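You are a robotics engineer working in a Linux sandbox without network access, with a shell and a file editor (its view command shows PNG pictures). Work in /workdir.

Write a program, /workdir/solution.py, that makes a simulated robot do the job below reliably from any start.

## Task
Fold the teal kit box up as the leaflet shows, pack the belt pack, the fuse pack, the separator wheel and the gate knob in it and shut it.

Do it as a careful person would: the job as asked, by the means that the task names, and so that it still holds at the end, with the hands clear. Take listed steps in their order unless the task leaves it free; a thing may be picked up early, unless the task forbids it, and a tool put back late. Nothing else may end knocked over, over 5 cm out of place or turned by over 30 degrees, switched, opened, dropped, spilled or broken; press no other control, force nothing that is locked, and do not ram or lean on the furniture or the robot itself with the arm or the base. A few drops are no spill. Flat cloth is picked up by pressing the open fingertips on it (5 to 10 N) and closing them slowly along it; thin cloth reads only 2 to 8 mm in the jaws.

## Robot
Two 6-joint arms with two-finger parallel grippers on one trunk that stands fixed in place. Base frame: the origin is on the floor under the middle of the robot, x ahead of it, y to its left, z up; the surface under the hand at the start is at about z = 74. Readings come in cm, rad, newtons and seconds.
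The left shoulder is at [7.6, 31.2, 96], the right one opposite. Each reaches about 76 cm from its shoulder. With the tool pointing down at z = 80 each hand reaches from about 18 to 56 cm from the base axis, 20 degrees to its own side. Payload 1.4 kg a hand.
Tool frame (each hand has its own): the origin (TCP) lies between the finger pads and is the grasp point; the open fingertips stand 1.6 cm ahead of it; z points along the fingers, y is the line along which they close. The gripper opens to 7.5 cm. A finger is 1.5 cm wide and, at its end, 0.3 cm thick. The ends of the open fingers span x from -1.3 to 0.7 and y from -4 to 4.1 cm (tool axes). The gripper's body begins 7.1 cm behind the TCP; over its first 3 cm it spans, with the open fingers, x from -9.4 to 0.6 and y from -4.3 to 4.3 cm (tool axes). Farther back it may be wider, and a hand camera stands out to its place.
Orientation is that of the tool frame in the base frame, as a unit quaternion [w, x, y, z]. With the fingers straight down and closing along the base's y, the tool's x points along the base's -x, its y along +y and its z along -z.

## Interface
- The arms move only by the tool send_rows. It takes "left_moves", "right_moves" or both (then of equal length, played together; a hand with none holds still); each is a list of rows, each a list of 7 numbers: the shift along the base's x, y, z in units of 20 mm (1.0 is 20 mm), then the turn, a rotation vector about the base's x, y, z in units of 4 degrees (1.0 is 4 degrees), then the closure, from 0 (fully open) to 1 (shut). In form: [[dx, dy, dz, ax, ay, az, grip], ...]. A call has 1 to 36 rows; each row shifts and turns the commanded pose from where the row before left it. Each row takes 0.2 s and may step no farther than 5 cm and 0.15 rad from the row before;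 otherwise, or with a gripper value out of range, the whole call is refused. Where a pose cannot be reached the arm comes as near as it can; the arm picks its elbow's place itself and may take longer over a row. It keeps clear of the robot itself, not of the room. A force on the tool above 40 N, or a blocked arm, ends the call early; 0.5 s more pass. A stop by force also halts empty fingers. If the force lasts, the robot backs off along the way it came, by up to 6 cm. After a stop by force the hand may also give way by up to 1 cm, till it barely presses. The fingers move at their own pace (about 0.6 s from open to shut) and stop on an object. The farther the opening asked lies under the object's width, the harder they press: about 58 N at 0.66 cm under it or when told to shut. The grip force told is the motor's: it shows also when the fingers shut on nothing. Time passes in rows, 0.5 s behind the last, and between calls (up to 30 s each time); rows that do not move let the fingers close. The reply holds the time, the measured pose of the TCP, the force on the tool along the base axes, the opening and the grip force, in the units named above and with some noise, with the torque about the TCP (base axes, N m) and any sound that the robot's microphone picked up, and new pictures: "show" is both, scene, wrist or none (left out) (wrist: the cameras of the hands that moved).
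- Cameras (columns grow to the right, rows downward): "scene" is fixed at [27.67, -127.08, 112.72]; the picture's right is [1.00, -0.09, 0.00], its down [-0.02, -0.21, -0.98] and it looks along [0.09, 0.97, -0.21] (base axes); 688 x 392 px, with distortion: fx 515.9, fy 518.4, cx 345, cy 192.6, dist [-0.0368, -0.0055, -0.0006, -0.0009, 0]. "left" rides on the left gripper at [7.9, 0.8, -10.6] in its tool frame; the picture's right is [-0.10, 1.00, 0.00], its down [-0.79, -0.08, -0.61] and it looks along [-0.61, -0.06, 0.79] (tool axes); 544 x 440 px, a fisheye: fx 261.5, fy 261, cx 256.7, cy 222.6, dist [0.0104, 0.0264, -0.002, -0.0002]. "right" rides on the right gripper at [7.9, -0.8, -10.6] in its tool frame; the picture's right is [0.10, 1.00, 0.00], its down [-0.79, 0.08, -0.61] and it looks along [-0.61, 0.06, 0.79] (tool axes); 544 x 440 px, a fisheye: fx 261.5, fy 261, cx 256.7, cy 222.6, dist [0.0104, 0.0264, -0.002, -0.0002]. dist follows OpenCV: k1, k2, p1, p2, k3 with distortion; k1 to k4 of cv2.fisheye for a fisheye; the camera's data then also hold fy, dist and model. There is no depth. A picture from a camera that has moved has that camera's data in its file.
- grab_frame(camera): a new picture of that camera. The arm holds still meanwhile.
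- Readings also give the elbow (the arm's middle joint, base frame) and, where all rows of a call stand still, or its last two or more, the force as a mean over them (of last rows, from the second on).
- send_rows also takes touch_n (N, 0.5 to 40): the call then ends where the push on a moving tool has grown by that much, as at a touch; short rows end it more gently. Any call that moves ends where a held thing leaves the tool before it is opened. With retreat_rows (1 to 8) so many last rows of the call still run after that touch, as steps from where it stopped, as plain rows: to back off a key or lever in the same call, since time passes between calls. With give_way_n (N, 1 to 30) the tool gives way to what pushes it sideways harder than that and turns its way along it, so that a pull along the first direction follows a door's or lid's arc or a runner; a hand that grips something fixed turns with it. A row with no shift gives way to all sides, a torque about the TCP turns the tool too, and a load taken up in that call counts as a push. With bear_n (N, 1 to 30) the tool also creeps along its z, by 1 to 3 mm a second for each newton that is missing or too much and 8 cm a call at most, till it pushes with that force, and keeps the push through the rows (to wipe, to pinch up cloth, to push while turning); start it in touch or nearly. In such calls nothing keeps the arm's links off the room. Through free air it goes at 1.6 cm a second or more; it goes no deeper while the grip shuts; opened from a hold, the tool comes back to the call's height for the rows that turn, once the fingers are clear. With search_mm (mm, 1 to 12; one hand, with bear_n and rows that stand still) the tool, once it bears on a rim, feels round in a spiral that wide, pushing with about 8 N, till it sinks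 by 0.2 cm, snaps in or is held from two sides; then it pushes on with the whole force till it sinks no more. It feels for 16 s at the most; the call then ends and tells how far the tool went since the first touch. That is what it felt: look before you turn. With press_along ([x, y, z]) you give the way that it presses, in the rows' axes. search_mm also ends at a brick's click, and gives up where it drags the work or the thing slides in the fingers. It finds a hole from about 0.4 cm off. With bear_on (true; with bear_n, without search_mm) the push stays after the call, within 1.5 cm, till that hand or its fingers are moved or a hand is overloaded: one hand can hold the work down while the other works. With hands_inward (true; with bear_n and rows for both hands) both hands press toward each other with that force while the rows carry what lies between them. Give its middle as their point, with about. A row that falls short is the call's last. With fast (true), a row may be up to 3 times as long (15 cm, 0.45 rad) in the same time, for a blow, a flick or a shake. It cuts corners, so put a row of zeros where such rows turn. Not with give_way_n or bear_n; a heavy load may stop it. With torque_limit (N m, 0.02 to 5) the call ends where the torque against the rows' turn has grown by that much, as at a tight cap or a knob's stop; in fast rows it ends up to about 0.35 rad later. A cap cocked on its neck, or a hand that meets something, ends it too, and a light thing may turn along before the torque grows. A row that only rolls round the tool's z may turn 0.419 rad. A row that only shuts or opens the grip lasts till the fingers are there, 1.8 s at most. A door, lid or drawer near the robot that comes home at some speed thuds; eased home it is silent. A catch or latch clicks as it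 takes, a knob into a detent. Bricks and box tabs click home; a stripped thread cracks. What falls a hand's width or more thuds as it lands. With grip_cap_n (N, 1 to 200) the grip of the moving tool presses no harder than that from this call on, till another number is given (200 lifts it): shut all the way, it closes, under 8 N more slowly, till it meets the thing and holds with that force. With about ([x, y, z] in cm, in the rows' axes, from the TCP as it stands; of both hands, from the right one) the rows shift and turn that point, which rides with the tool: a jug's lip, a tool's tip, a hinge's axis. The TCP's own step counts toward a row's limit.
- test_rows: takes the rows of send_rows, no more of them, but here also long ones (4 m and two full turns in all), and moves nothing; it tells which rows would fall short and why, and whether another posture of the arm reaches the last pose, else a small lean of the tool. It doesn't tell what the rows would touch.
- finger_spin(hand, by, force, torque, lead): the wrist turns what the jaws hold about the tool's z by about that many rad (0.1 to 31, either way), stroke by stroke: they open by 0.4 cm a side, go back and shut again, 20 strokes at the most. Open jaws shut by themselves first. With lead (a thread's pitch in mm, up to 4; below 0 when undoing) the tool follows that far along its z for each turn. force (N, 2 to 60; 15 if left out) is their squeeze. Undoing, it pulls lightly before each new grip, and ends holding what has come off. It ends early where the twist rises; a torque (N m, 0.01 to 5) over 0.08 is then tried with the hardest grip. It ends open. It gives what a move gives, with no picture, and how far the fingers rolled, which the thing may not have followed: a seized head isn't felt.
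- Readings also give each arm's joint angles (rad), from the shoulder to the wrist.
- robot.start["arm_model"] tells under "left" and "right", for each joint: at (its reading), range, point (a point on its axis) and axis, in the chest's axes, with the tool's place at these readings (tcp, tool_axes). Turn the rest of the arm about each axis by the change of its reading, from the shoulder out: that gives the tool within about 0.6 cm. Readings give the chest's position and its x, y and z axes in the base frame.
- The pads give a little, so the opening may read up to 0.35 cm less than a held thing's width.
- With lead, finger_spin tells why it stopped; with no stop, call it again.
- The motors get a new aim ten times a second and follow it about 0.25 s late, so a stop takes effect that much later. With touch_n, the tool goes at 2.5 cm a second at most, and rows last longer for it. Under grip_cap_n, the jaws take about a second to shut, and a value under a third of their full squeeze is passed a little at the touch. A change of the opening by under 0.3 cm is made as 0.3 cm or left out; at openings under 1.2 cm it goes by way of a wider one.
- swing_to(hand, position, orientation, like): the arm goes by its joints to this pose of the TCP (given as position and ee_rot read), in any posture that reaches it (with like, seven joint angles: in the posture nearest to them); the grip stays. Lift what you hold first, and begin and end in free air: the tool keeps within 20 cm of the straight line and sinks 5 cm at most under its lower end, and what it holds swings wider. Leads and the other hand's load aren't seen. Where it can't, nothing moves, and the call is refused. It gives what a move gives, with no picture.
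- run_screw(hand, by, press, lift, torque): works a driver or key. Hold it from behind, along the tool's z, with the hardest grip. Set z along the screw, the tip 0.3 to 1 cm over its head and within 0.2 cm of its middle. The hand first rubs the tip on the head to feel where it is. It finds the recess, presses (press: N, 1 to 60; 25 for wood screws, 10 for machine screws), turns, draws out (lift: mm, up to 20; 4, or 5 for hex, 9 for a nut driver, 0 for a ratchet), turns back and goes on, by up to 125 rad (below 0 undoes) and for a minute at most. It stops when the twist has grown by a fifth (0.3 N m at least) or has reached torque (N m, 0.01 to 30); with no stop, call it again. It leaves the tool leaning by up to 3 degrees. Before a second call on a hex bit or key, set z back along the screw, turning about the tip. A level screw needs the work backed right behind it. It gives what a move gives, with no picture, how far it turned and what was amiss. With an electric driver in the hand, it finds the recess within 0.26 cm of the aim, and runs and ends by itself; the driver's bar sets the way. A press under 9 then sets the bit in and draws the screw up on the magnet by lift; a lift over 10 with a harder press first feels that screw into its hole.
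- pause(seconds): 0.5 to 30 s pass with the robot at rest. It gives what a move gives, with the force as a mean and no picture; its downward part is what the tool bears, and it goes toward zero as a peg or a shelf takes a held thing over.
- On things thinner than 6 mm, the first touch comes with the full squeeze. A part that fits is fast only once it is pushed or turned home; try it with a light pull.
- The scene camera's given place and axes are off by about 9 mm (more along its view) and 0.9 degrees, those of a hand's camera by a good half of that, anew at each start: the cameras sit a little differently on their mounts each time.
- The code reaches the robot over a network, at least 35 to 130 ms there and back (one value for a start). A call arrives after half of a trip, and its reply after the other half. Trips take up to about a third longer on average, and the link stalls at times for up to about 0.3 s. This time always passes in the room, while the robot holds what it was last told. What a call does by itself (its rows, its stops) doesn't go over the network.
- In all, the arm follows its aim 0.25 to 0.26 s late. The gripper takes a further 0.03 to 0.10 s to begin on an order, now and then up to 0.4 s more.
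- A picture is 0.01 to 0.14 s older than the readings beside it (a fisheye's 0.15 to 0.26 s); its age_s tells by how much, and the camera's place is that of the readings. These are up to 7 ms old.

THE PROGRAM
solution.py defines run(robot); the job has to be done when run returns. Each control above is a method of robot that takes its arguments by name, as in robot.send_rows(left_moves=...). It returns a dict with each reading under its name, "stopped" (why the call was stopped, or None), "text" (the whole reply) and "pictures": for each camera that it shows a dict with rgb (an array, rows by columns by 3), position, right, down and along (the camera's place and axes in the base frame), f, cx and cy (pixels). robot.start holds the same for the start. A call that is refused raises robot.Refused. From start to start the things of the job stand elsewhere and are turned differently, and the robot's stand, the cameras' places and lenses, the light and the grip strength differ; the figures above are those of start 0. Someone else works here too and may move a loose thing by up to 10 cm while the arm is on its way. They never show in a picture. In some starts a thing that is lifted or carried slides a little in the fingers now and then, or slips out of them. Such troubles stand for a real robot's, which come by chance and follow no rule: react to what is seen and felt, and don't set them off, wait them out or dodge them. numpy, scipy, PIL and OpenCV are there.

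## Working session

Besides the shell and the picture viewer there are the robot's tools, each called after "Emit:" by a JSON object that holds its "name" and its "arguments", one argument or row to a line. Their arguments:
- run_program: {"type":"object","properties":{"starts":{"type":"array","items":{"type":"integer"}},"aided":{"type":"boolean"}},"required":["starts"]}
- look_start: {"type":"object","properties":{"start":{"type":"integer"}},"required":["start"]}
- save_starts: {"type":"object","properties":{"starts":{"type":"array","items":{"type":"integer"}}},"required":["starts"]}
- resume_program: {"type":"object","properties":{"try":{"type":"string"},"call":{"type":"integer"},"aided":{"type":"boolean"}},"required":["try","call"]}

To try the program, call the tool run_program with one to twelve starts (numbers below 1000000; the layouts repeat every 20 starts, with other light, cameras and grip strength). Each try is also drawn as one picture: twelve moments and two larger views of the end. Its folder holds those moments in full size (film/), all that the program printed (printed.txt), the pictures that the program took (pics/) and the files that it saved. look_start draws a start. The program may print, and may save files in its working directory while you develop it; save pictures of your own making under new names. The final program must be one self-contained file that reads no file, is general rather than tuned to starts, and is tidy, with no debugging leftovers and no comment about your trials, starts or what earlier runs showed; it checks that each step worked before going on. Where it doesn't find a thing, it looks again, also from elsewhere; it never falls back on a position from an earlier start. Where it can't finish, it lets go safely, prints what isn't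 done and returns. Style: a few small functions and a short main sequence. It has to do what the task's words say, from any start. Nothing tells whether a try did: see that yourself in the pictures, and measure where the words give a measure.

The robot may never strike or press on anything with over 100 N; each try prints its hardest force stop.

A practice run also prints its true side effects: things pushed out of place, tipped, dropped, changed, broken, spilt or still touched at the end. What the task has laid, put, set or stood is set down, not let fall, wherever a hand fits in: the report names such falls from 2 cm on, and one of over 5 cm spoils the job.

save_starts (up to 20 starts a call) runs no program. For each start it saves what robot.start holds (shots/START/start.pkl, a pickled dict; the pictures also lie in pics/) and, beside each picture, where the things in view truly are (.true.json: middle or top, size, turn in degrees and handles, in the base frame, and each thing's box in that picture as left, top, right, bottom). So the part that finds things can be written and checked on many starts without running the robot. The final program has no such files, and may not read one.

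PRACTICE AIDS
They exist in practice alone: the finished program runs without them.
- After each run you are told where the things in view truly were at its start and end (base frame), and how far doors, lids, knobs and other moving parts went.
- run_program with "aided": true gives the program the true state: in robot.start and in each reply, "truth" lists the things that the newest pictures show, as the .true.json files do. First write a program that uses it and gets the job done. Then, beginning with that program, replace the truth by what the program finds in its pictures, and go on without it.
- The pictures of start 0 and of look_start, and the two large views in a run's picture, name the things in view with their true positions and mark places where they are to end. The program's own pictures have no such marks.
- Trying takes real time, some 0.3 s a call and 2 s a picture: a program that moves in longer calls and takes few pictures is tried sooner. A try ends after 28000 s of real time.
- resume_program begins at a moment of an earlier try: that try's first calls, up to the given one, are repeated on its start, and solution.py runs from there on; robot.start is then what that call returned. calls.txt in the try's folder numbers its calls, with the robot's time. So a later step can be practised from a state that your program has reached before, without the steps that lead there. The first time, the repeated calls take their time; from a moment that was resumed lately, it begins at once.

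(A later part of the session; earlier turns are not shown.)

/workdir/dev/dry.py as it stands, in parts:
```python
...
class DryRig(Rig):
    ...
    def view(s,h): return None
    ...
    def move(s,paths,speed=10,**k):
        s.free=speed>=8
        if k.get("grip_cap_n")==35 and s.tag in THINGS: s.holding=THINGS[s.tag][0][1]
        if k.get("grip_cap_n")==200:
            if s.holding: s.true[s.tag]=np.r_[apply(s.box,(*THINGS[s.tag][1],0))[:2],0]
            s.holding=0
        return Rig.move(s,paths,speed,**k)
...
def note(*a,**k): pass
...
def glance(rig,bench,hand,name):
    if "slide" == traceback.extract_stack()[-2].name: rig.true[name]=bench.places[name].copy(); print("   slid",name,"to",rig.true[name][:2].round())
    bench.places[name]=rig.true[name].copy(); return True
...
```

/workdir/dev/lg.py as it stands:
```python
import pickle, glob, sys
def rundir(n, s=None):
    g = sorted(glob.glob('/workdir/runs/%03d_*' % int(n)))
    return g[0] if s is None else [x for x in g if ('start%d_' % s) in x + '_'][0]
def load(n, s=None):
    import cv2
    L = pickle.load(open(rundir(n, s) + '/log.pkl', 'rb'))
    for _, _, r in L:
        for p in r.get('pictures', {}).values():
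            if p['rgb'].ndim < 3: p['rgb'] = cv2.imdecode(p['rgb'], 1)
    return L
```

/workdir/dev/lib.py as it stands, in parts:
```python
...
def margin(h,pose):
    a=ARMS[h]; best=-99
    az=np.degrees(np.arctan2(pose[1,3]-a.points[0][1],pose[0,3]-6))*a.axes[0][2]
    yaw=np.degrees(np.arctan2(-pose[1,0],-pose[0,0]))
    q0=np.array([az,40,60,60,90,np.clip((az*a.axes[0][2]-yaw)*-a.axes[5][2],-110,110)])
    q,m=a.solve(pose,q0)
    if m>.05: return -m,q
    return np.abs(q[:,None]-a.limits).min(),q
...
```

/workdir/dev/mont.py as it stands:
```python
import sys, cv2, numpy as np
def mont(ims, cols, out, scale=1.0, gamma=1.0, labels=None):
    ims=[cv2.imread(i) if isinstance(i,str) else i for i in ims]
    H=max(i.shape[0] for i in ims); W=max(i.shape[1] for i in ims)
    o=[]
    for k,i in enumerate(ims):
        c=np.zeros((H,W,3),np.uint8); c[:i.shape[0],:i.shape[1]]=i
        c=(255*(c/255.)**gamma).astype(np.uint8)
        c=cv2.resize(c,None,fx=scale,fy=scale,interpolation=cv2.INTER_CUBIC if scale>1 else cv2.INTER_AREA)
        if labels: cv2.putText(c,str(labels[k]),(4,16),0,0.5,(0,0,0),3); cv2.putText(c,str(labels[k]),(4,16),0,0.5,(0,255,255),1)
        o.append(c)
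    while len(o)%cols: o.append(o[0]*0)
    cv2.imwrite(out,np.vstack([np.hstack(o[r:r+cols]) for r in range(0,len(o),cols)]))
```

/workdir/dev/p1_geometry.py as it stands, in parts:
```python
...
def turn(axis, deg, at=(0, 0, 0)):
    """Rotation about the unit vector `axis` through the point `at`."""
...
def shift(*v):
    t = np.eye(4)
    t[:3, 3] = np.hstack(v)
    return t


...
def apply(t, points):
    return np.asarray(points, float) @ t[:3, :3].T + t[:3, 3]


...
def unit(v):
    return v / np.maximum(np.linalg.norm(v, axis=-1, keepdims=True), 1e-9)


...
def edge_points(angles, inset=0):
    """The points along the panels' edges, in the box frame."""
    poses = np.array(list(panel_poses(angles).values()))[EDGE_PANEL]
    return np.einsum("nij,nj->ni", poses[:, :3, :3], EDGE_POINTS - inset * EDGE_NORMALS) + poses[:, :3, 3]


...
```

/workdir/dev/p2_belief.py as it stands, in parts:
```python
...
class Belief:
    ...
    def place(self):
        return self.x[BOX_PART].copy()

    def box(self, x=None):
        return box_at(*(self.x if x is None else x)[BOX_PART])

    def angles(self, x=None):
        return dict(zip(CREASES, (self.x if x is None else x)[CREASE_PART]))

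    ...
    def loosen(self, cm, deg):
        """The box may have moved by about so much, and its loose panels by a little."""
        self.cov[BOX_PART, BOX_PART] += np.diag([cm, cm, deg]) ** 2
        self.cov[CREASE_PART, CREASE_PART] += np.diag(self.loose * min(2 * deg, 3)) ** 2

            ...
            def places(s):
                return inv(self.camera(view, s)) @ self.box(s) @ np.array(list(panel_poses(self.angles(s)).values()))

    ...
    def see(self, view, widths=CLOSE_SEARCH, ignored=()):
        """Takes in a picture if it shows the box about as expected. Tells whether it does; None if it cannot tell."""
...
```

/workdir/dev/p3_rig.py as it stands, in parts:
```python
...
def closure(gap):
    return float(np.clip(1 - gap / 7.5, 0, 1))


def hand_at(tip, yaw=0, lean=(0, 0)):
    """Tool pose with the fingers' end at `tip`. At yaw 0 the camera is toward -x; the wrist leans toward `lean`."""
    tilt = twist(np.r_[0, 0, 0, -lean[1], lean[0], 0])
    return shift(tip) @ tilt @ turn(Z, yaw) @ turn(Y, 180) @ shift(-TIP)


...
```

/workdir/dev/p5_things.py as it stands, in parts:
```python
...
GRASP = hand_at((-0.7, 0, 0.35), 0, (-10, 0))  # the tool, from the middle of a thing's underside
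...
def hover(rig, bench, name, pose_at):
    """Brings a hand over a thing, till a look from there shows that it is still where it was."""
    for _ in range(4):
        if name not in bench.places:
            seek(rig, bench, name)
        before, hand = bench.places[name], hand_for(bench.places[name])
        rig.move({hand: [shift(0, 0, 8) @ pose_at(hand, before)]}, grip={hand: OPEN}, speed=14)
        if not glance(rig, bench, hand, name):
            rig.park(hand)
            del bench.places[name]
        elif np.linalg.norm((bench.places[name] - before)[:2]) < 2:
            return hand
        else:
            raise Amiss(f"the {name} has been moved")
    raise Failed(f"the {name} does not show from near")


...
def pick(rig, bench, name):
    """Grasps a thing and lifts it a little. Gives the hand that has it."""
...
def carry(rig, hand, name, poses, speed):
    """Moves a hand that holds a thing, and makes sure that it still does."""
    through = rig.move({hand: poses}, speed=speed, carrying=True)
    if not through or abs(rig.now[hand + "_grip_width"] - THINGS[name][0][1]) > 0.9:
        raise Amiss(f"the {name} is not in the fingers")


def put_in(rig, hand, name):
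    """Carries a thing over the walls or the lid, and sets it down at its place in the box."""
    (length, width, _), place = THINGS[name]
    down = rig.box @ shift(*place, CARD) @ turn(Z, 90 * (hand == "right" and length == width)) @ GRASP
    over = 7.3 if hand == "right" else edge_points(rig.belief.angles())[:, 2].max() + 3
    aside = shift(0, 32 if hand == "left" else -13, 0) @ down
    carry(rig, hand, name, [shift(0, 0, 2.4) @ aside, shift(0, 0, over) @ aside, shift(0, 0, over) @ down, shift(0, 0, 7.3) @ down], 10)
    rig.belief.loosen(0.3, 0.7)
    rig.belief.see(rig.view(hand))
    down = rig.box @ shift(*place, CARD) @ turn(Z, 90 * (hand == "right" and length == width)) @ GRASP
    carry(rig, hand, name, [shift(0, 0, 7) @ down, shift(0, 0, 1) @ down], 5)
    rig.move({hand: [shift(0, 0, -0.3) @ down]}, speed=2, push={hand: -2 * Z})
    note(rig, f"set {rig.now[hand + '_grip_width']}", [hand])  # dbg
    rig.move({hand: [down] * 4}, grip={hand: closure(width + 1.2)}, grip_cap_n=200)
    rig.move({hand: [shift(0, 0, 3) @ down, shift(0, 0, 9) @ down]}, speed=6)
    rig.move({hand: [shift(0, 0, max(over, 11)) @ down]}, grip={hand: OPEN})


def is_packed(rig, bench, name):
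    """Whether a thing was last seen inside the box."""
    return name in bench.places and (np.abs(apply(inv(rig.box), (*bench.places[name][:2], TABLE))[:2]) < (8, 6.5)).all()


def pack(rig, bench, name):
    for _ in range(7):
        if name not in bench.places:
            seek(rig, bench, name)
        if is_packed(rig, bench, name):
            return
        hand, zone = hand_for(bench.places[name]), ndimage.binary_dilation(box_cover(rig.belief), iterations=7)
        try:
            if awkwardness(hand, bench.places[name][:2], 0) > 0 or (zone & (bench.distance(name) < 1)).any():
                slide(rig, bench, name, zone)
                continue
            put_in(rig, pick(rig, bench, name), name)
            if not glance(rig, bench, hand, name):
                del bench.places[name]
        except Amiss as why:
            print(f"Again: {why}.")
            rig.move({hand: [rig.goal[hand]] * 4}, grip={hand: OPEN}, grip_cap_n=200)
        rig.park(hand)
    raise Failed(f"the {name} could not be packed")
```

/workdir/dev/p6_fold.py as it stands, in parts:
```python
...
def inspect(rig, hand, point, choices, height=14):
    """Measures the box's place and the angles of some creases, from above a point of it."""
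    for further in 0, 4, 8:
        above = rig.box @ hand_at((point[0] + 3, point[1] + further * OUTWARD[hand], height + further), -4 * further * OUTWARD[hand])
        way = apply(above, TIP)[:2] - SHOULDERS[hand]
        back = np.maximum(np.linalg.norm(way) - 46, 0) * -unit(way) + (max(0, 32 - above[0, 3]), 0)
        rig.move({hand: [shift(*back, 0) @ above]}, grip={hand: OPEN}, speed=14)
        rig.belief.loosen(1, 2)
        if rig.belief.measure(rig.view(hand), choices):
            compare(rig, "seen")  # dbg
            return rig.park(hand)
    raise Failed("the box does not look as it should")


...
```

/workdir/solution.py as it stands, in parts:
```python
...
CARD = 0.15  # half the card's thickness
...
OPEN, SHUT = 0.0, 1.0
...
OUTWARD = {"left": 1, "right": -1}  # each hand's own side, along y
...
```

```bash
cd /workdir/dev; cat p7_lid.py p8_main.py dbg.py all.py mk.py dry.py
```

```text
# ---------------------------------------------------------------- the lid

LID_STATES = {"back": (0, 12, 22, 32, 40, 48, 56, 64, 72, 81, 90), "lid": (0, 10, 20, 30, 40, 50, 60, 70, 80, 90)}
RIM_HOLD = hand_at((0, -8.0, 5.9), -35, (0, -35))
BACKSTOP = hand_at((0, 9.6, -CARD), 0, (0, 12))


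def on_panel(name, v, off, back, lid, flap=0):
    """Height and place along the box of the point of a panel that is at v in the flat blank and `off` its inside."""
    return apply(panel_poses({"back": back, "lid": lid, "flap": flap})[name], (0, v, off))[1:]


def behind(back, lid, out=0):
    """The left hand's shut fingers behind the lid."""
    slope = max(back + lid, 72)
    tip = on_panel("lid", 28.96, 0, back, lid) - polar(np.interp(back, (17, 74), (3, 8)), slope) + polar(0.4, slope - 90)
    return hand_at((0, tip[0] + out, tip[1]), 0, (-5, np.interp(back + lid, (70, 180), (30, 24))))


def lift_lid(rig):
    """Pinches the flap and lifts the flat lid by it, so that it stays ajar."""
    def pinch(back, along=2.2):
        flap = rig.angle("flap") - 0.45 * back
        return hand_at((0, *on_panel("flap", 28.96 + along, 0, back, 0, flap)), 0, (0, 90 - flap - back))

    enter(rig, "left", pinch(0, 8), 0.5)
    rig.go("left", pinch(0, 6), pinch(0), speed=4)
    rig.go("left", pinch(0), grip=SHUT, grip_cap_n=12)
    note(rig, f"pinched {rig.now['left_grip_width']}", ["left"])  # dbg
    rig.go("left", *map(pinch, (10, 20, 30, 43, 56)), speed=4)
    rig.wait(3)
    rig.go("left", pinch(42), pinch(28), speed=4)
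    rig.go("left", pinch(28), grip=0.5, grip_cap_n=200)
    rig.go("left", pinch(28, 7), speed=5)
    rig.belief.expect("back", 18, 6)
    rig.belief.expect("lid", 0, 4)


def push_lid(rig, back, lid):
    """Pushes the lid from behind, from where it stands to these angles."""
    now = rig.angle("back"), max(rig.angle("lid"), 0)
    start = behind(*now, 5)
    rig.go("left", shift(0, 0, max(0, 8 - 0.15 * now[0])) @ start, start, grip=SHUT)
    way = [(26, 0), (38, 2), (50, 5), (62, 9), (74, 16), (83, 27), (88, 40), (90, 48)]
    way = [now] + [(b, max(l, now[1])) for b, l in way if now[0] + 5 < b < back] + [(back, lid)]
    rig.go("left", *[behind(*angles) for angles in way], speed=4, push=[0 * Y] + [-1.5 * Y] * (len(way) - 1))
    note(rig, "pushed", ["left"], cam="right")  # dbg
    return way


def raise_back(rig):
    """Folds the back wall up; it springs back about half way, with the lid standing on it."""
    hold(rig, "right", RIM_HOLD, 12)
    if rig.angle("back") < 12:
        lift_lid(rig)
    way = push_lid(rig, 86, 30)
    rig.wait(3)
    rig.go("left", behind(*way[-2]), behind(62, 12), behind(45, 8, 2), behind(45, 8, 7), speed=6)
    rig.park("left", "right")


def jaws(upper, lower, up=0):
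    """The right hand's pose and closure with its fingers' ends at two points (v, z) of the box's middle plane."""
    v, z = np.subtract(upper, lower)
    gap = min(np.hypot(v, z) - 0.3, 7.5)
    return finger_at((0, *upper), 0, (0, -np.degrees(np.arctan2(z, v))), 1, gap) @ shift(0, 0, -up), closure(gap)


def corner(lid, flap, on_lid, on_flap, ahead):
    """Points on the outside of the lid and of its flap, so far from the crease between them."""
    return (on_panel("lid", 28.96 - on_lid, -0.25, 90, lid) + (ahead, 0),
            on_panel("flap", 28.96 + on_flap, -0.3, 90, lid, flap) + (ahead, 0))


def tuck_flap(rig):
    """Brings the lid down, bends its flap in behind the front wall and presses it home."""
    hold(rig, "right", RIM_HOLD, 12)
    push_lid(rig, 90, 48)
    rig.go("right", shift(0, -3, 1.5) @ RIM_HOLD, hand_at((0, -15, 10), 0, (0, -25)), speed=6)
    rig.go("left", behind(90, 55), behind(90, 66), speed=3, push=-Z)
    note(rig, "down", ["left"], cam="right")  # dbg
    first = corner(65, rig.angle("flap") + 8, 2.6, 2.3, -0.5)
    rig.go("right", hand_at((0, -14, 16), 0, (0, -25)), jaws(*first, up=4)[0], grip=jaws(*first)[1], speed=6)
    rig.go("right", jaws(*first)[0], speed=3)
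    note(rig, "touch", ["right"], cam="right left", side=1)  # dbg
    rig.go("left", shift(0, 2, 2.5) @ behind(90, 64), *[shift(0, v, z) @ BACKSTOP for v, z in ((2, 10), (0.7, 2), (0, 0.8))], speed=6)
    rig.press("left", BACKSTOP, 12)
    note(rig, "corner", cam="right left")  # dbg
    ahead = rig.tip("left")[1] - 9.1
    upper, lower = corner(64, 116, 3.5, 2.7, ahead)
    for push in 2, 3, 4, 5:
        rig.play("right", [(*jaws(upper, lower), push * Y)], 2)
        note(rig, "in", ["right"], cam="right left", side=1)  # dbg
        if rig.tip("right", 1)[1] > upper[0] - 0.3:
            break
    upper, lower = corner(81, 106, 3.3, 2.3, ahead)
    rig.play("right", [(*jaws(*corner(74, 114, 3.5, 2.5, ahead)), push * Y - Z), (*jaws(upper, lower), (push - 1) * Y - Z)], 2)
    note(rig, "tucked", ["right"], cam="right left scene", side=1)  # dbg
    home = (ahead - 3.8, 5.6), (ahead - 11.4, 4)
    rig.play("right", [(*jaws(upper, (ahead + v, 6.4)), -Z) for v in (-7.4, -8.4, -9.6, -10.8)] + [(*jaws(*home), -3 * Z)], 2)
    note(rig, "home", ["right"], cam="right left", side=1)  # dbg
    rig.go("right", jaws(*home, 7)[0], speed=3)
    rig.go("left", *[shift(0, v, z) @ BACKSTOP for v, z in ((0, 0.5), (3, 2), (5, 12))], speed=4)
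    rig.park("left", "right")


def work_lid(rig, bench, how, done, what):
    """Works on the lid till a look shows that it is done."""
    for attempt in range(5):
        if done():
            return
        try:
            if rig.angle("back") < 12:
                bring_box(rig, bench, 38, -4)
            how(rig)
        except Amiss as why:
            print(f"Again: {why}.")
            rig.park(*HANDS)
        inspect(rig, "right", (2, -8), LID_STATES, 22)
        mark(rig, bench, how.__name__ + "_" * attempt)  # dbg
    if not done():
        raise Failed(what)


# ---------------------------------------------------------------- the job

def job(rig, bench):
    for step in FOLDS:
        fold(rig, bench, *step)
    work_lid(rig, bench, raise_back, lambda: rig.angle("back") > 30, "the back wall does not stay up")
    for name in THINGS:
        pack(rig, bench, name)
        mark(rig, bench, name[:4])  # dbg
    work_lid(rig, bench, tuck_flap, lambda: min(rig.angle("back"), rig.angle("lid")) > 84, "the lid does not stay shut")


# ---- development helpers
import pickle, time
np.set_printoptions(precision=2, suppress=True, linewidth=170)
TRUE_NAMES = {"front wall": "front", "wall top": "rim", "inner wall": "inner", "back wall": "back", "lid": "lid", "lid flap": "flap",
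              "left side": "near side", "right side": "far side", "left lid wing": "near wing", "right lid wing": "far wing",
              "left front ear": "near front ear", "right front ear": "far front ear", "left back ear": "near back ear", "right back ear": "far back ear"}

def true_angles(truth):
    return {TRUE_NAMES[t["name"][13:]]: t["now"] for t in truth or [] if t["name"][13:] in TRUE_NAMES and "now" in t}

def true_box(truth):
    for t in truth or []:
        if t["name"] == "teal kit box":
            return t["centre"], t["yaw"], t.get("tilt")

def overlay(belief, view, x=None, scale=1):
    im = cv2.resize(view.picture["rgb"][..., ::-1], None, fx=scale, fy=scale, interpolation=cv2.INTER_CUBIC)
    x = belief.x if x is None else x
    poses = panel_poses(belief.angles(x)); stack = np.array(list(poses.values()))[EDGE_PANEL]
    pts = np.einsum("nij,nj->ni", stack[:, :3, :3], EDGE_POINTS) + stack[:, :3, 3]
    C = inv(belief.camera(view, x)) @ belief.box(x)
    vis = first_hit(poses, inv(C)[:3, 3], pts) > 0.99
    for p, cut in zip(project(view.picture, apply(C, pts[vis])), EDGE_CUT[vis]):
        cv2.circle(im, tuple(np.int32((p + .5) * scale - .5)), 1, (0, 0, 255) if cut else (255, 0, 255), -1)
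    return im

class Logged:
    """Records every call for offline study."""
    def __init__(self, robot):
        self._r, self.start, self.Refused = robot, robot.start, robot.Refused
        self.log = [("start", {}, robot.start)]
        self.angles, self.boxtrue, self.n = true_angles(robot.start.get("truth")), true_box(robot.start.get("truth")), 0
        self.marks = {}; self.n0 = 0; self.shown = {}
    def __getattr__(self, name):
        def call(**kw):
            r = getattr(self._r, name)(**kw)
            self.n += 1
            self.log.append((name, kw, r))
            if r.get("pictures"):
                self.fresh = true_angles(r.get("truth")); self.angles.update(self.fresh); self.boxtrue = true_box(r.get("truth")) or self.boxtrue
            odd = [x for x in r.get("text", "").split("\n") if x and not x.startswith(("left_", "right_", "time_s", "chest", "left joints", "right joints", "taken", "stops so far"))]
            if odd or r.get("stopped"): print("   !", self.n + self.n0, [x[:150].replace("out of reach, approached as far as the arm can", "") for x in odd] or r.get("stopped"))
            return r
        return call

def note(rig, tag, hands=HANDS, cam=None, side=0, gap=7.5):
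    R = rig.robot
    s = "%3d %-10s" % (R.n + getattr(R, "n0", 0), tag)
    for h in hands:
        P = TIP + [0, side * (rig.now[h + "_grip_width"] / 2 + .15), 0]
        aim, tip = apply(inv(rig.box) @ rig.goal[h], P), apply(inv(rig.box) @ rig.pose(h), P)
        s += " %s %s off %s tilt %s F %s" % (h[0], tip.round(1), (tip - aim).round(1), between(rig.goal[h], rig.pose(h))[3:5].round(), np.round(rig.box[:3, :3].T @ rig.now[h + "_force"]))
    if cam:
        for c in cam.split() if R.start.get('truth') or STATE else (): R.grab_frame(camera=c)
        s += " | " + " ".join("%s=%.0f" % ("".join(w[:2] for w in k.split()), v) for k, v in R.angles.items() if abs(v) > 0.5 and (k in ("lid", "flap", "back", "inner") or abs(v - 89.5) > 2)) + " " + str(R.boxtrue)
    print(s)

def short(k): return "".join(w[:2] for w in k.split())

def compare(rig, tag):
    R = rig.robot; B = rig.belief; A = B.angles()
    show = [k for k in CREASES if abs(R.angles.get(k, 0) - A[k]) > 2.5 or abs(A[k] - R.shown.get(k, 0)) > 3]
    R.shown.update({k: A[k] for k in show})
    print("%3d %-8s t %.0f box %s true %s |" % (R.n + R.n0, tag, rig.now["time_s"], B.place.round(1), R.boxtrue),
          " ".join("%s %.0f/%.0f" % (short(k), R.angles.get(k, 0), A[k]) for k in show), "|", *SEEN)
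    SEEN.clear()

def note_things(rig, bench, seen):
    T = {t["name"]: t for t in rig.robot.log[-1][2].get("truth") or []}
    print("%3d things" % (rig.robot.n + rig.robot.n0), *["%s d%.1f (%.1f %.1f %.0f) %s" % (n[:4], d, x, y, a, (T[n]["centre"], T[n]["yaw"]) if n in T else "") for d, n, x, y, a in seen])

def mark(rig, bench, name):
    """Remembers the state for resume_program."""
    R = rig.robot
    n = R.n + R.n0
    R.marks[name] = pickle.loads(pickle.dumps(dict(n=n, x=rig.belief.x, cov=rig.belief.cov, loose=rig.belief.loose, aim=rig.aim, grip=rig.grip, goal=rig.goal, push=rig.push, clicks=rig.clicks,
                         angles=R.angles, model={"arm_model": R.model["arm_model"], "chest position": R.model["chest position"]}, bench=bench.__dict__)))
    print("MARK", name, n)

def restore(rig, state):
    rig.belief.x, rig.belief.cov, rig.belief.loose = state["x"], state["cov"], state["loose"]
    rig.aim, rig.grip, rig.goal, rig.push, rig.clicks = (state[k] for k in ("aim", "grip", "goal", "push", "clicks"))
    bench = Bench.__new__(Bench); bench.__dict__.update(state["bench"])
    return bench

def run(robot):
    import base64, zlib, traceback
    R = Logged(robot)
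    R.model = robot.start
    state = STATE and pickle.loads(zlib.decompress(base64.b64decode(STATE)))
    if state:
        R.model = state["model"]; R.start = dict(robot.start, **R.model); R.n0 = state["n"]; R.angles = dict(state["angles"])
    rig = Rig(R)
    try:
        bench = restore(rig, state) if state else survey(rig)
        if not state: compare(rig, "survey"); mark(rig, bench, "survey")
        main(rig, bench)
        print("DONE")
    except Exception as why:
        print("FAILED", [f"{f.name}:{f.lineno}" for f in traceback.extract_tb(why.__traceback__)], repr(why))
    finally:
        for _, _, r in R.log:
            for p in r.get("pictures", {}).values(): p["rgb"] = cv2.imencode(".png", p["rgb"])[1] if p["rgb"].ndim == 3 else p["rgb"]
        pickle.dump(R.log, open("log.pkl", "wb")); pickle.dump(R.marks, open("marks.pkl", "wb"))

SEEN = []
main = job
#!/usr/bin/env python3
"""mk.py experiment.py [run mark]"""
import sys, glob, pickle, os, re
os.chdir('/workdir/dev')
from lg import rundir
src=''.join(open(f).read() for f in sorted(glob.glob('p[0-8]_*.py')))+open('dbg.py').read()+'\n\n'+open(sys.argv[1]).read()
state=None
if len(sys.argv)>2:
    a=sys.argv[2].split(':'); d=rundir(a[0], int(a[1]) if len(a)>1 else None)
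    state=pickle.load(open(d+'/marks.pkl','rb'))[sys.argv[3]]; print('resume',os.path.basename(d),state['n'])
import base64,zlib
src+='\nSTATE = '+repr(state and base64.b64encode(zlib.compress(pickle.dumps(state))).decode())+'\n'
compile(src,'solution.py','exec')
open('/workdir/solution.py','w').write(src)
#!/usr/bin/env python3
"""dry.py starts... [-v] [-dx=1]: plays the job on ideal arms and prints tight clearances."""
import sys, traceback
exec(compile(open("/workdir/dev/lib.py").read(),"lib","exec"))
OPT=dict(a[1:].split('=') for a in sys.argv[1:] if '=' in a)
class DryRobot:
    def __init__(s): s.start=dict(S2); s.angles={}; s.n=0; s.n0=0; s.boxtrue=None
    def pause(s,seconds): return s.rig.now
    def grab_frame(s,camera): pass
SHOWN=set()
class DryRig(Rig):
    verbose="-v" in sys.argv
    def look(s,*a,**k): pass
    def view(s,h): return None
    def set(s,h,pose,push,grip):
        q,_=s.belief.arms[h].solve(pose,read_joints(s.now,h)); s.now=dict(s.now)
        s.now[h+"_joint angles"]=np.insert(np.radians(q),2,0); s.now[h+"_position"]=pose[:3,3]
        s.now[h+"_ee_rot"]=np.roll(Rotation.from_matrix(pose[:3,:3]).as_quat(),1); s.now[h+"_force"]=-2*push; s.now[h+"_grip_width"]=max(7.5*(1-grip),s.holding)
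        return q
    def send(s,rows,**o):
        w=dict(apart=(99,),plate=(99,),lim=(99,),low=(99,),card=(99,),elbow=(999,),leaf=(99,),step=(99,))
        n=len(next(iter(rows.values())))
        for i in range(n):
            for h in rows:
                d=between(s.aim[h],rows[h][i][0]); w["step"]=min(w["step"],(round(min(5-np.linalg.norm(d[:3]),8.59-np.linalg.norm(d[3:])),1),i,h))
                s.aim[h],s.goal[h],s.push[h],s.grip[h]=rows[h][i]; s.set(h,*rows[h][i][1:])
            if i%2 and i<n-1: continue
            for kind,poses in (("pose",s.goal),("aim",s.aim)):
                Q={h:s.belief.arms[h].solve(poses[h],read_joints(s.now,h))[0] for h in HANDS}
                S={h:spheres(h,poses[h],s.now[h+"_grip_width"],Q[h]) for h in HANDS}
                d,a,b=gap_between(S["left"],S["right"]); w["apart"]=min(w["apart"],(round(d,1),i,kind,int(a),int(b)))
                for h in rows:
                    w["plate"]=min(w["plate"],(round(plate_gap(S[h]),1),i,kind,h))
                    m=np.abs(Q[h][:,None]-ARMS[h].limits); w["lim"]=min(w["lim"],(round(m.min()),i,h,int(m.min(1).argmin())))
                    w["elbow"]=min(w["elbow"],(round(Q[h][2]),i,h))
                    if kind=="pose":
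                        body=np.r_[S[h][:len(TOOLS)],S[h][-22:]]
                        w["low"]=min(w["low"],(round((body[:,2]-body[:,3]).min()-TABLE,1),i,h))
                        d,name=card_gap(S[h] if s.free else body,s.box,s.belief.angles()); w["card"]=min(w["card"],(round(d,1),i,h,name))
                        w["leaf"]=min(w["leaf"],(round(gap_between(S[h],s.leaf)[0],1),i,h))
        bad={k:tuple(float(x) if isinstance(x,np.floating) else x for x in v) for k,v in w.items() if v[0]<dict(apart=2.5,plate=1.8,lim=5,low=2.5,card=1,elbow=38,leaf=1.5,step=0.3)[k] or s.verbose}
        if bad:
            st=">".join(f"{f.name}:{LINE(f.lineno)}" for f in traceback.extract_stack() if f.filename=="<string>" and f.name not in("move","go","play","<genexpr>","<module>","job","fold","work_lid"))
            key=(s.tag,st,tuple((k,round(v[0]/(3 if k in('lim','elbow') else .7))) for k,v in bad.items()))
            if key not in SHOWN: print(" ",s.tag,st,"rows",n,bad)
            SHOWN.add(key)
        s.robot.n+=1
        return 0
    def move(s,paths,speed=10,**k):
        s.free=speed>=8
        if k.get("grip_cap_n")==35 and s.tag in THINGS: s.holding=THINGS[s.tag][0][1]
        if k.get("grip_cap_n")==200:
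            if s.holding: s.true[s.tag]=np.r_[apply(s.box,(*THINGS[s.tag][1],0))[:2],0]
            s.holding=0
        return Rig.move(s,paths,speed,**k)
ENDS=np.cumsum([open(f).read().count('\n') for f in sorted(glob.glob('p[0-8]_*.py'))])
def LINE(n): return n-np.r_[0,ENDS][np.searchsorted(ENDS,n)]
def note(*a,**k): pass
def compare(rig,tag): pass
def mark(*a): pass
def glance(rig,bench,hand,name):
    if "slide" == traceback.extract_stack()[-2].name: rig.true[name]=bench.places[name].copy(); print("   slid",name,"to",rig.true[name][:2].round())
    bench.places[name]=rig.true[name].copy(); return True
def setang(rig,**k):
    for c,a in k.items(): rig.belief.expect(c,a,2)
def after(f,effect):
    def g(rig,*a):
        rig.tag=a[0] if a else f.__name__; r=f(rig,*a); effect(rig,*a); return r
    g.__name__=f.__name__; return g
OUT={"flap":68,"far wing":98,"near wing":98}
FOLDS=[(c,after(f,lambda rig,c,_:setang(rig,**{c:OUT.get(c,90)})),*r) for c,f,*r in FOLDS]
Flap.bend=(lambda f:lambda s,rig,a:(f(s,rig,a),setang(rig,**{rig.tag:OUT.get(rig.tag,90)})))(Flap.bend)
raise_front=(lambda f:lambda rig:(f(rig),setang(rig,front=90,rim=90,inner=90)))(raise_front)
push_lid=(lambda f:lambda rig,b,l:(f(rig,b,l),setang(rig,**(dict(back=48,lid=8) if b<90 else dict(back=90,lid=66))))[0])(push_lid)
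raise_back=after(raise_back,lambda rig:None); tuck_flap=after(tuck_flap,lambda rig:setang(rig,back=90,lid=90,flap=90))
pack=(lambda f:lambda rig,bench,name:(setattr(rig,'tag',name),f(rig,bench,name)))(pack)
bring_box=(lambda f:lambda rig,bench,x,y:(f(rig,bench,x,y),rig.belief.x.__setitem__(BOX_PART,(x+float(OPT.get('dx',0)),y+float(OPT.get('dy',0)),float(OPT.get('da',0))))))(bring_box)
Belief.measure=Belief.see=lambda *a,**k:True
D=pickle.load(open('bench53.pkl','rb'))
for st in [int(a) for a in sys.argv[1:] if a[0]!="-"]:
    print("start",st); T=truth(st); R=DryRobot(); rig=R.rig=DryRig(R); rig.tag="start"; rig.holding=0
    rig.belief.x[BOX_PART]=*T['teal kit box']['centre'][:2],T['teal kit box']['yaw']
    bench=Bench.__new__(Bench)
    if st in D: bench.__dict__.update(D[st][2])
    else: bench.top=(GRID[...,0]>17)&(abs(GRID[...,1]+3)<56)&~((GRID[...,0]>60)&(abs(GRID[...,1]+4)<16)); bench.far,bench.near=37,40
    bench.places={k:np.r_[T[k]['centre'][:2],T[k]['yaw']] for k in THINGS}; rig.true={k:v.copy() for k,v in bench.places.items()}
    foot=[(GRID[i,j,0],GRID[i,j,1]) for j in range(35,95) for i in [np.argmax((GRID[:,0,0]>45)&~bench.top[:,j])] if i and GRID[i,j,0]<77]
    x0=min(p[0] for p in foot); rig.leaf=np.array([(x+.6*h,y,TABLE+.8*h,0) for x,y in foot if x<x0+9 for h in range(0,28,2)])
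    for h in HANDS:
        pose=station(h,*BOX_VIEWS[-1]); rig.goal[h]=rig.aim[h]=pose
        rig.now=dict(rig.now); rig.now[h+"_joint angles"]=np.insert(np.radians(margin(h,pose)[1]),2,0); rig.set(h,pose,np.zeros(3),0)
    rig.park(*HANDS)
    try:
        if "-things" in sys.argv:
            bring_box(rig,bench,bench.far,-11.5); rig.belief.x[BOX_PART]=38,-4,0
            setang(rig,**{c:OUT.get(c,90) for c in CREASES}); setang(rig,back=48,lid=8)
            for name in THINGS: pack(rig,bench,name)
        else: job(rig,bench)
    except Failed as e: print("  FAILED",rig.tag,[f"{f.name}:{LINE(f.lineno)}" for f in traceback.extract_tb(e.__traceback__)][2:],e)
    print("  calls",R.n)
```

```bash
cd /workdir/dev; cat lib.py; cat > t25.py <<'E'
exec(compile(open("/workdir/dev/lib.py").read(),"lib","exec"))
for h in (8,14,18,22,26,30):
    out=[]
    for lean in (0,-10,-20,-30):
        ok=[r for r in range(20,70,2) if (lambda m:m[0]>4 and m[1][2]>36)(margin("right",hand_at((6+r*np.cos(.4),-31+r*np.sin(.4),74+h),0,(lean*np.cos(.4),lean*np.sin(.4)))))]
        out.append((lean,min(ok,default=0),max(ok,default=0)))
    print(h,out)
E
python3 t25.py
```

```text
import glob, os
os.chdir('/workdir/dev')
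exec(''.join(open(f).read() for f in sorted(glob.glob('p[0-8]_*.py')))+open('dbg.py').read())
from lg import *
from mont import mont
def start(s): return pickle.load(open(f'/workdir/shots/{s}/start.pkl','rb'))
def truth(s):
    import json
    d={}
    for c in ['scene','left','right']:
        for t in json.load(open(f'/workdir/shots/{s}/pics/000_{c}.true.json'))['things']:
            d[t['name']]=t
    return d
def camera_of(pic): return frame(pic["position"], [pic[a] for a in ("right", "down", "along")])
S2=start(2); ARMS={h:Arm(S2,h) for h in HANDS}
def margin(h,pose):
    a=ARMS[h]; best=-99
    az=np.degrees(np.arctan2(pose[1,3]-a.points[0][1],pose[0,3]-6))*a.axes[0][2]
    yaw=np.degrees(np.arctan2(-pose[1,0],-pose[0,0]))
    q0=np.array([az,40,60,60,90,np.clip((az*a.axes[0][2]-yaw)*-a.axes[5][2],-110,110)])
    q,m=a.solve(pose,q0)
    if m>.05: return -m,q
    return np.abs(q[:,None]-a.limits).min(),q
def belief_at(n,name,s=None):
    M=pickle.load(open(rundir(n,s)+'/marks.pkl','rb'))[name]
    B=Belief(M['model']); B.x=np.array(M['x']); B.cov=np.array(M['cov']); return B
def views_of(L):
    out=[]
    for i,(name,kw,r) in enumerate(L):
        if 'left_position' in r: now=r
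        for h in HANDS:
            if h in r.get('pictures',{}) and name!='start':
                v=View(h,r['pictures'][h],now); v.i=i; v.truth=r.get('truth'); v.now=now; out.append(v)
    return out

# ---- rough shape of an arm, as spheres (offline planning only)
def _toolspheres():
    S=[]
    for x in (-8,-5.5,-3,-0.7):
        for y in (-2.9,0,2.9): S.append((x,y,-8.6,1.7))
    for x in (-6,-2.5):
        for y in (-3.5,0,3.5): S.append((x,y,-11,2))
    S+= [(-4.3,0,-14,3.2),(2.5,0,-10,1.8),(5,0,-10.5,2),(8.3,0,-11,2.8)]
    return np.array(S,float)
TOOLS=_toolspheres()
def spheres(h,pose,gap=7.5,q=None):
    if q is None: m,q=margin(h,pose)
    tool,P,A=ARMS[h].chain(q)
    S=[np.c_[apply(pose,TOOLS[:,:3]),TOOLS[:,3]]]
    F=[(x,s*(gap/2+0.15+0.07*(1.6-z)),z,0.3+0.07*(1.6-z)) for s in (-1,1) for z in (1.3,0,-1.5,-3,-4.5,-6) for x in np.arange(0.3,-1.3-(1.6-z)*0.93,-1.2)]
    F=np.array(F); S.append(np.c_[apply(pose,F[:,:3]),F[:,3]])
    c=P[5]-pose[:3,2]*3.6; out=unit(P[4]-c)
    S.append([[*(c+out*k),3.3] for k in (0,3.5,7)])
    S.append([[*P[3],3.6],[*(P[3]+out*4),3.2]])
    S.append([[*((P[3]+c)/2+out*5.5),3.2]])
    S.append([[*(P[2]+(P[3]-P[2])*t),4.3] for t in np.linspace(0,0.9,8)])
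    S.append([[*(P[1]+(P[2]-P[1])*t),4.5] for t in np.linspace(0,1,8)])
    return np.vstack(S)
def gap_between(a,b):
    d=np.linalg.norm(a[:,None,:3]-b[None,:,:3],axis=-1)-a[:,None,3]-b[None,:,3]
    i,j=np.unravel_index(d.argmin(),d.shape); return d.min(),i,j
def plate_gap(a):
    a=a[:-8]; d=np.c_[np.maximum(a[:,0]-17,0),np.maximum(np.maximum(80-a[:,2],a[:,2]-86),0)]
    return (np.linalg.norm(d,axis=1)-a[:,3]).min()
def check(B,left=None,right=None,gl=0,gr=7.5):
    out=[];S={}
    for h,p,g in (("left",left,gl),("right",right,gr)):
        if p is None: continue
        m,q=margin(h,B@p); S[h]=spheres(h,B@p,g,q)
        out.append("%s lim %.0f elbow %.0f plate %.1f low %.1f"%(h[0],m,q[2],plate_gap(S[h]),(S[h][:len(TOOLS),2]-S[h][:len(TOOLS),3]).min()-TABLE))
    if len(S)==2: out.append("apart %.1f (%d,%d)"%gap_between(S["left"],S["right"]))
    return " | ".join(out)
def card_gap(S, box, angles):
    best=(99,None)
    for name,pose in panel_poses(angles).items():
        p=apply(inv(box@pose),S[:,:3]); c=np.array(PANELS[name][3]); n=unit((np.roll(c,-1,0)-c)[:,::-1]*[1,-1])
        out=np.maximum((p[:,:2]@n.T-(c*n).sum(1)).max(1),0)
        d=(np.hypot(out,p[:,2])-S[:,3]-CARD).min()
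        if d<best[0] and abs((box@pose)[2,2])<0.99: best=(d,name)
    return best
8 [(0, 20, 46), (-10, 20, 50), (-20, 20, 56), (-30, 20, 60)]
14 [(0, 20, 44), (-10, 20, 48), (-20, 20, 54), (-30, 20, 58)]
18 [(0, 20, 42), (-10, 20, 48), (-20, 20, 52), (-30, 20, 56)]
22 [(0, 20, 36), (-10, 20, 44), (-20, 20, 50), (-30, 20, 54)]
26 [(0, 20, 26), (-10, 20, 40), (-20, 20, 48), (-30, 20, 52)]
30 [(0, 0, 0), (-10, 26, 28), (-20, 20, 44), (-30, 20, 50)]
```

```bash
cd /workdir/dev; python3 - <<'E'
s=open('p6_fold.py').read()
old=s[s.index("    for further in 0, 4, 8:"):s.index("        rig.belief.loosen(1, 2)")]
new='''    for further in 0, 4, 8:
        target = apply(rig.box, (point[0], point[1] + further * OUTWARD[hand], 0))
        way = target[:2] - SHOULDERS[hand]
        lean = -np.interp(np.linalg.norm(way) + height + further, (46, 78), (0, 35)) * unit(way)
        above = hand_at(target, -4 * further * OUTWARD[hand], lean) @ shift(-3, 0, -height - further)
        rig.move({hand: [shift(max(0, 32 - above[0, 3]), 0, 0) @ above]}, grip={hand: OPEN}, speed=14)
'''
s=s.replace(old,new)
open('p6_fold.py','w').write(s)
E
time ./dry.py 2
```

```text
start 2
   slid separator wheel to [ 38. -37.]
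   slid gate knob to [ 51. -37.]
  near wing fold_flap:159>lift:113 rows 6 {'apart': (2.4, 5, 'aim', 90, 82)}
  raise_back raise_back:55>hold:15 rows 1 {'card': (0.7, 0, 'right', 'front')}
  raise_back raise_back:57>lift_lid:30 rows 1 {'card': (-0.3, 0, 'left', 'flap')}
  raise_back raise_back:60 rows 21 {'card': (-1.7, 4, 'left', 'flap')}
  raise_back raise_back:61>park:153 rows 18 {'card': (0.5, 0, 'right', 'front')}
  FAILED belt pack ['<lambda>:76', 'pack:160', 'put_in:132', 'carry:121', 'move:55', 'move:80', 'aims:58'] a place is out of the left arm's reach
  calls 277
real	0m16.019s
user	0m15.319s
sys	0m0.896s
```

```bash
cd /workdir/dev; python3 - <<'E'
s=open('p5_things.py').read()
old=s[s.index("def put_in("):s.index("def is_packed")]
new='''def put_in(rig, hand, name):
    """Carries a thing over the front wall or the lid, and sets it down at its place in the box."""
    (length, width, _), place = THINGS[name]
    held = turn(Z, 90 * (hand == "right" and length == width)) @ GRASP
    way = [shift(place[0], -15, z) @ held for z in (2.5, 7.5)]
    if hand == "left":
        card = edge_points(rig.belief.angles())
        top, brink = card[:, 2].max() + 2.5, card[card[:, 2] > 9, 1].min(initial=20) - 5.5
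        way = [shift(0, 33, 2.5) @ held] + [shift(0, v, top) @ turn(Y, -15) @ held for v in (30, brink)]

    def at(height):
        return rig.box @ shift(*place, CARD + height) @ held

    carry(rig, hand, name, [rig.box @ pose for pose in way] + [at(7.3)], 10)
    rig.belief.loosen(0.3, 0.7)
    rig.belief.see(rig.view(hand))
    carry(rig, hand, name, [at(7), at(1)], 5)
    rig.move({hand: [at(-0.3)]}, speed=2, push={hand: -2 * Z})
    note(rig, f"set {rig.now[hand + '_grip_width']}", [hand])  # dbg
    rig.move({hand: [at(0)] * 4}, grip={hand: closure(width + 1.2)}, grip_cap_n=200)
    rig.move({hand: [at(3), at(9)]}, speed=6)
    rig.move({hand: [at(11)]}, grip={hand: OPEN})
    seen = glance(rig, bench, hand, name)
    rig.move({hand: [rig.box @ pose for pose in way[:0:-1]]}, speed=14)
    return seen


'''
new=new.replace("def put_in(rig, hand, name):","def put_in(rig, bench, hand, name):").replace('''    seen = glance(rig, bench, hand, name)
''','''    if not glance(rig, bench, hand, name):
        del bench.places[name]
''').replace("    return seen\n","")
s=s.replace(old,new)
s=s.replace('''            put_in(rig, pick(rig, bench, name), name)
            if not glance(rig, bench, hand, name):
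                del bench.places[name]
''','''            put_in(rig, bench, pick(rig, bench, name), name)
''')
open('p5_things.py','w').write(s)
E
time ./dry.py 2
```

```text
start 2
   slid separator wheel to [ 38. -37.]
   slid gate knob to [ 51. -37.]
  near wing fold_flap:159>lift:113 rows 6 {'apart': (2.4, 5, 'aim', 90, 82)}
  raise_back raise_back:55>hold:15 rows 1 {'card': (0.7, 0, 'right', 'front')}
  raise_back raise_back:57>lift_lid:30 rows 1 {'card': (-0.3, 0, 'left', 'flap')}
  raise_back raise_back:60 rows 21 {'card': (-1.7, 4, 'left', 'flap')}
  raise_back raise_back:61>park:153 rows 18 {'card': (0.5, 0, 'right', 'front')}
   slid fuse pack to [37. 52.]
  tuck_flap tuck_flap:79>hold:15 rows 1 {'card': (0.7, 0, 'right', 'front')}
  tuck_flap tuck_flap:80>push_lid:48 rows 31 {'card': (-1.7, 18, 'left', 'flap')}
  tuck_flap tuck_flap:106>park:153 rows 10 {'card': (0.9, 0, 'right', 'lid')}
  calls 355
real	0m22.567s
user	0m21.367s
sys	0m1.396s
```

```bash
cd /workdir/dev; (./dry.py 0 1 3 4 5 6 7 8 9 -things > /tmp/d1.txt 2>&1 &  ./dry.py 10 11 12 13 14 15 16 17 18 19 -things > /tmp/d2.txt 2>&1; wait); cat /tmp/d1.txt /tmp/d2.txt | grep -v calls | cut -c1-170
```

```text
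start 0
   slid belt pack to [51. 37.]
  start bring_box:78>drag:47 rows 4 {'plate': (1.0, 3, 'aim', 'left')}
  start bring_box:78>drag:49>press:138 rows 3 {'plate': (1.0, 0, 'aim', 'left')}
  start bring_box:78>drag:53 rows 18 {'plate': (1.6, 0, 'aim', 'left')}
   slid separator wheel to [ 51. -37.]
start 1
   slid belt pack to [51. 37.]
   slid gate knob to [ 45. -37.]
   slid separator wheel to [ 49. -44.]
start 3
   slid belt pack to [47. 37.]
   slid separator wheel to [ 38. -37.]
  start bring_box:78>drag:47 rows 4 {'plate': (1.5, 3, 'aim', 'left')}
  start bring_box:78>drag:49>press:138 rows 3 {'plate': (1.5, 0, 'aim', 'left')}
start 4
   slid fuse pack to [37. 36.]
  belt pack pack:167>slide:69>hover:55 rows 10 {'card': (0.7, 6, 'left', 'lid')}
   slid belt pack to [51. 29.]
   slid separator wheel to [ 51. -35.]
   slid gate knob to [ 37. -47.]
start 5
   slid fuse pack to [46. 36.]
   slid belt pack to [48. 48.]
   slid separator wheel to [ 49. -45.]
start 6
   slid fuse pack to [37. 36.]
   slid gate knob to [ 51. -36.]
start 7
   slid fuse pack to [42. 36.]
   slid belt pack to [51. 29.]
   slid separator wheel to [ 37. -37.]
start 8
   slid separator wheel to [ 51. -37.]
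   slid gate knob to [ 37. -37.]
   slid belt pack to [51. 36.]
   slid fuse pack to [37. 33.]
start 9
   slid fuse pack to [37. 36.]
start 10
   slid gate knob to [ 47. -37.]
  FAILED start ['bring_box:78', 'drag:43', 'move:55', 'move:80', 'aims:58'] a place is out of the right arm's reach
start 11
   slid belt pack to [51. 37.]
   slid fuse pack to [39. 36.]
  start bring_box:78>drag:47 rows 4 {'plate': (-0.1, 3, 'aim', 'left')}
  start bring_box:78>drag:49>press:138 rows 3 {'plate': (-0.1, 0, 'aim', 'left')}
  start bring_box:78>drag:53 rows 13 {'plate': (0.8, 0, 'aim', 'left')}
   slid gate knob to [ 37. -47.]
start 12
   slid belt pack to [51. 37.]
   slid fuse pack to [39. 36.]
   slid gate knob to [ 46. -37.]
start 13
   slid fuse pack to [37. 36.]
   slid belt pack to [51. 37.]
   slid separator wheel to [ 51. -25.]
start 14
   slid fuse pack to [42. 36.]
   slid belt pack to [51. 29.]
start 15
   slid belt pack to [51. 29.]
  fuse pack pack:167>slide:69>hover:55 rows 13 {'card': (0.8, 8, 'left', 'lid')}
  fuse pack pack:167>slide:74>press:138 rows 3 {'card': (0.8, 2, 'left', 'flap')}
  fuse pack pack:167>slide:76 rows 23 {'card': (-0.2, 10, 'left', 'far wing')}
  fuse pack pack:167>slide:79 rows 11 {'card': (0.8, 8, 'left', 'far wing')}
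   slid fuse pack to [51. 28.]
start 16
   slid fuse pack to [51. 36.]
   slid gate knob to [ 50. -42.]
start 17
   slid belt pack to [43. 37.]
   slid fuse pack to [51. 28.]
start 18
   slid gate knob to [ 37. -37.]
   slid fuse pack to [37. 44.]
start 19
   slid fuse pack to [40. 36.]
   slid gate knob to [ 37. -37.]
   slid belt pack to [51. 31.]
   slid separator wheel to [ 51. -25.]
```

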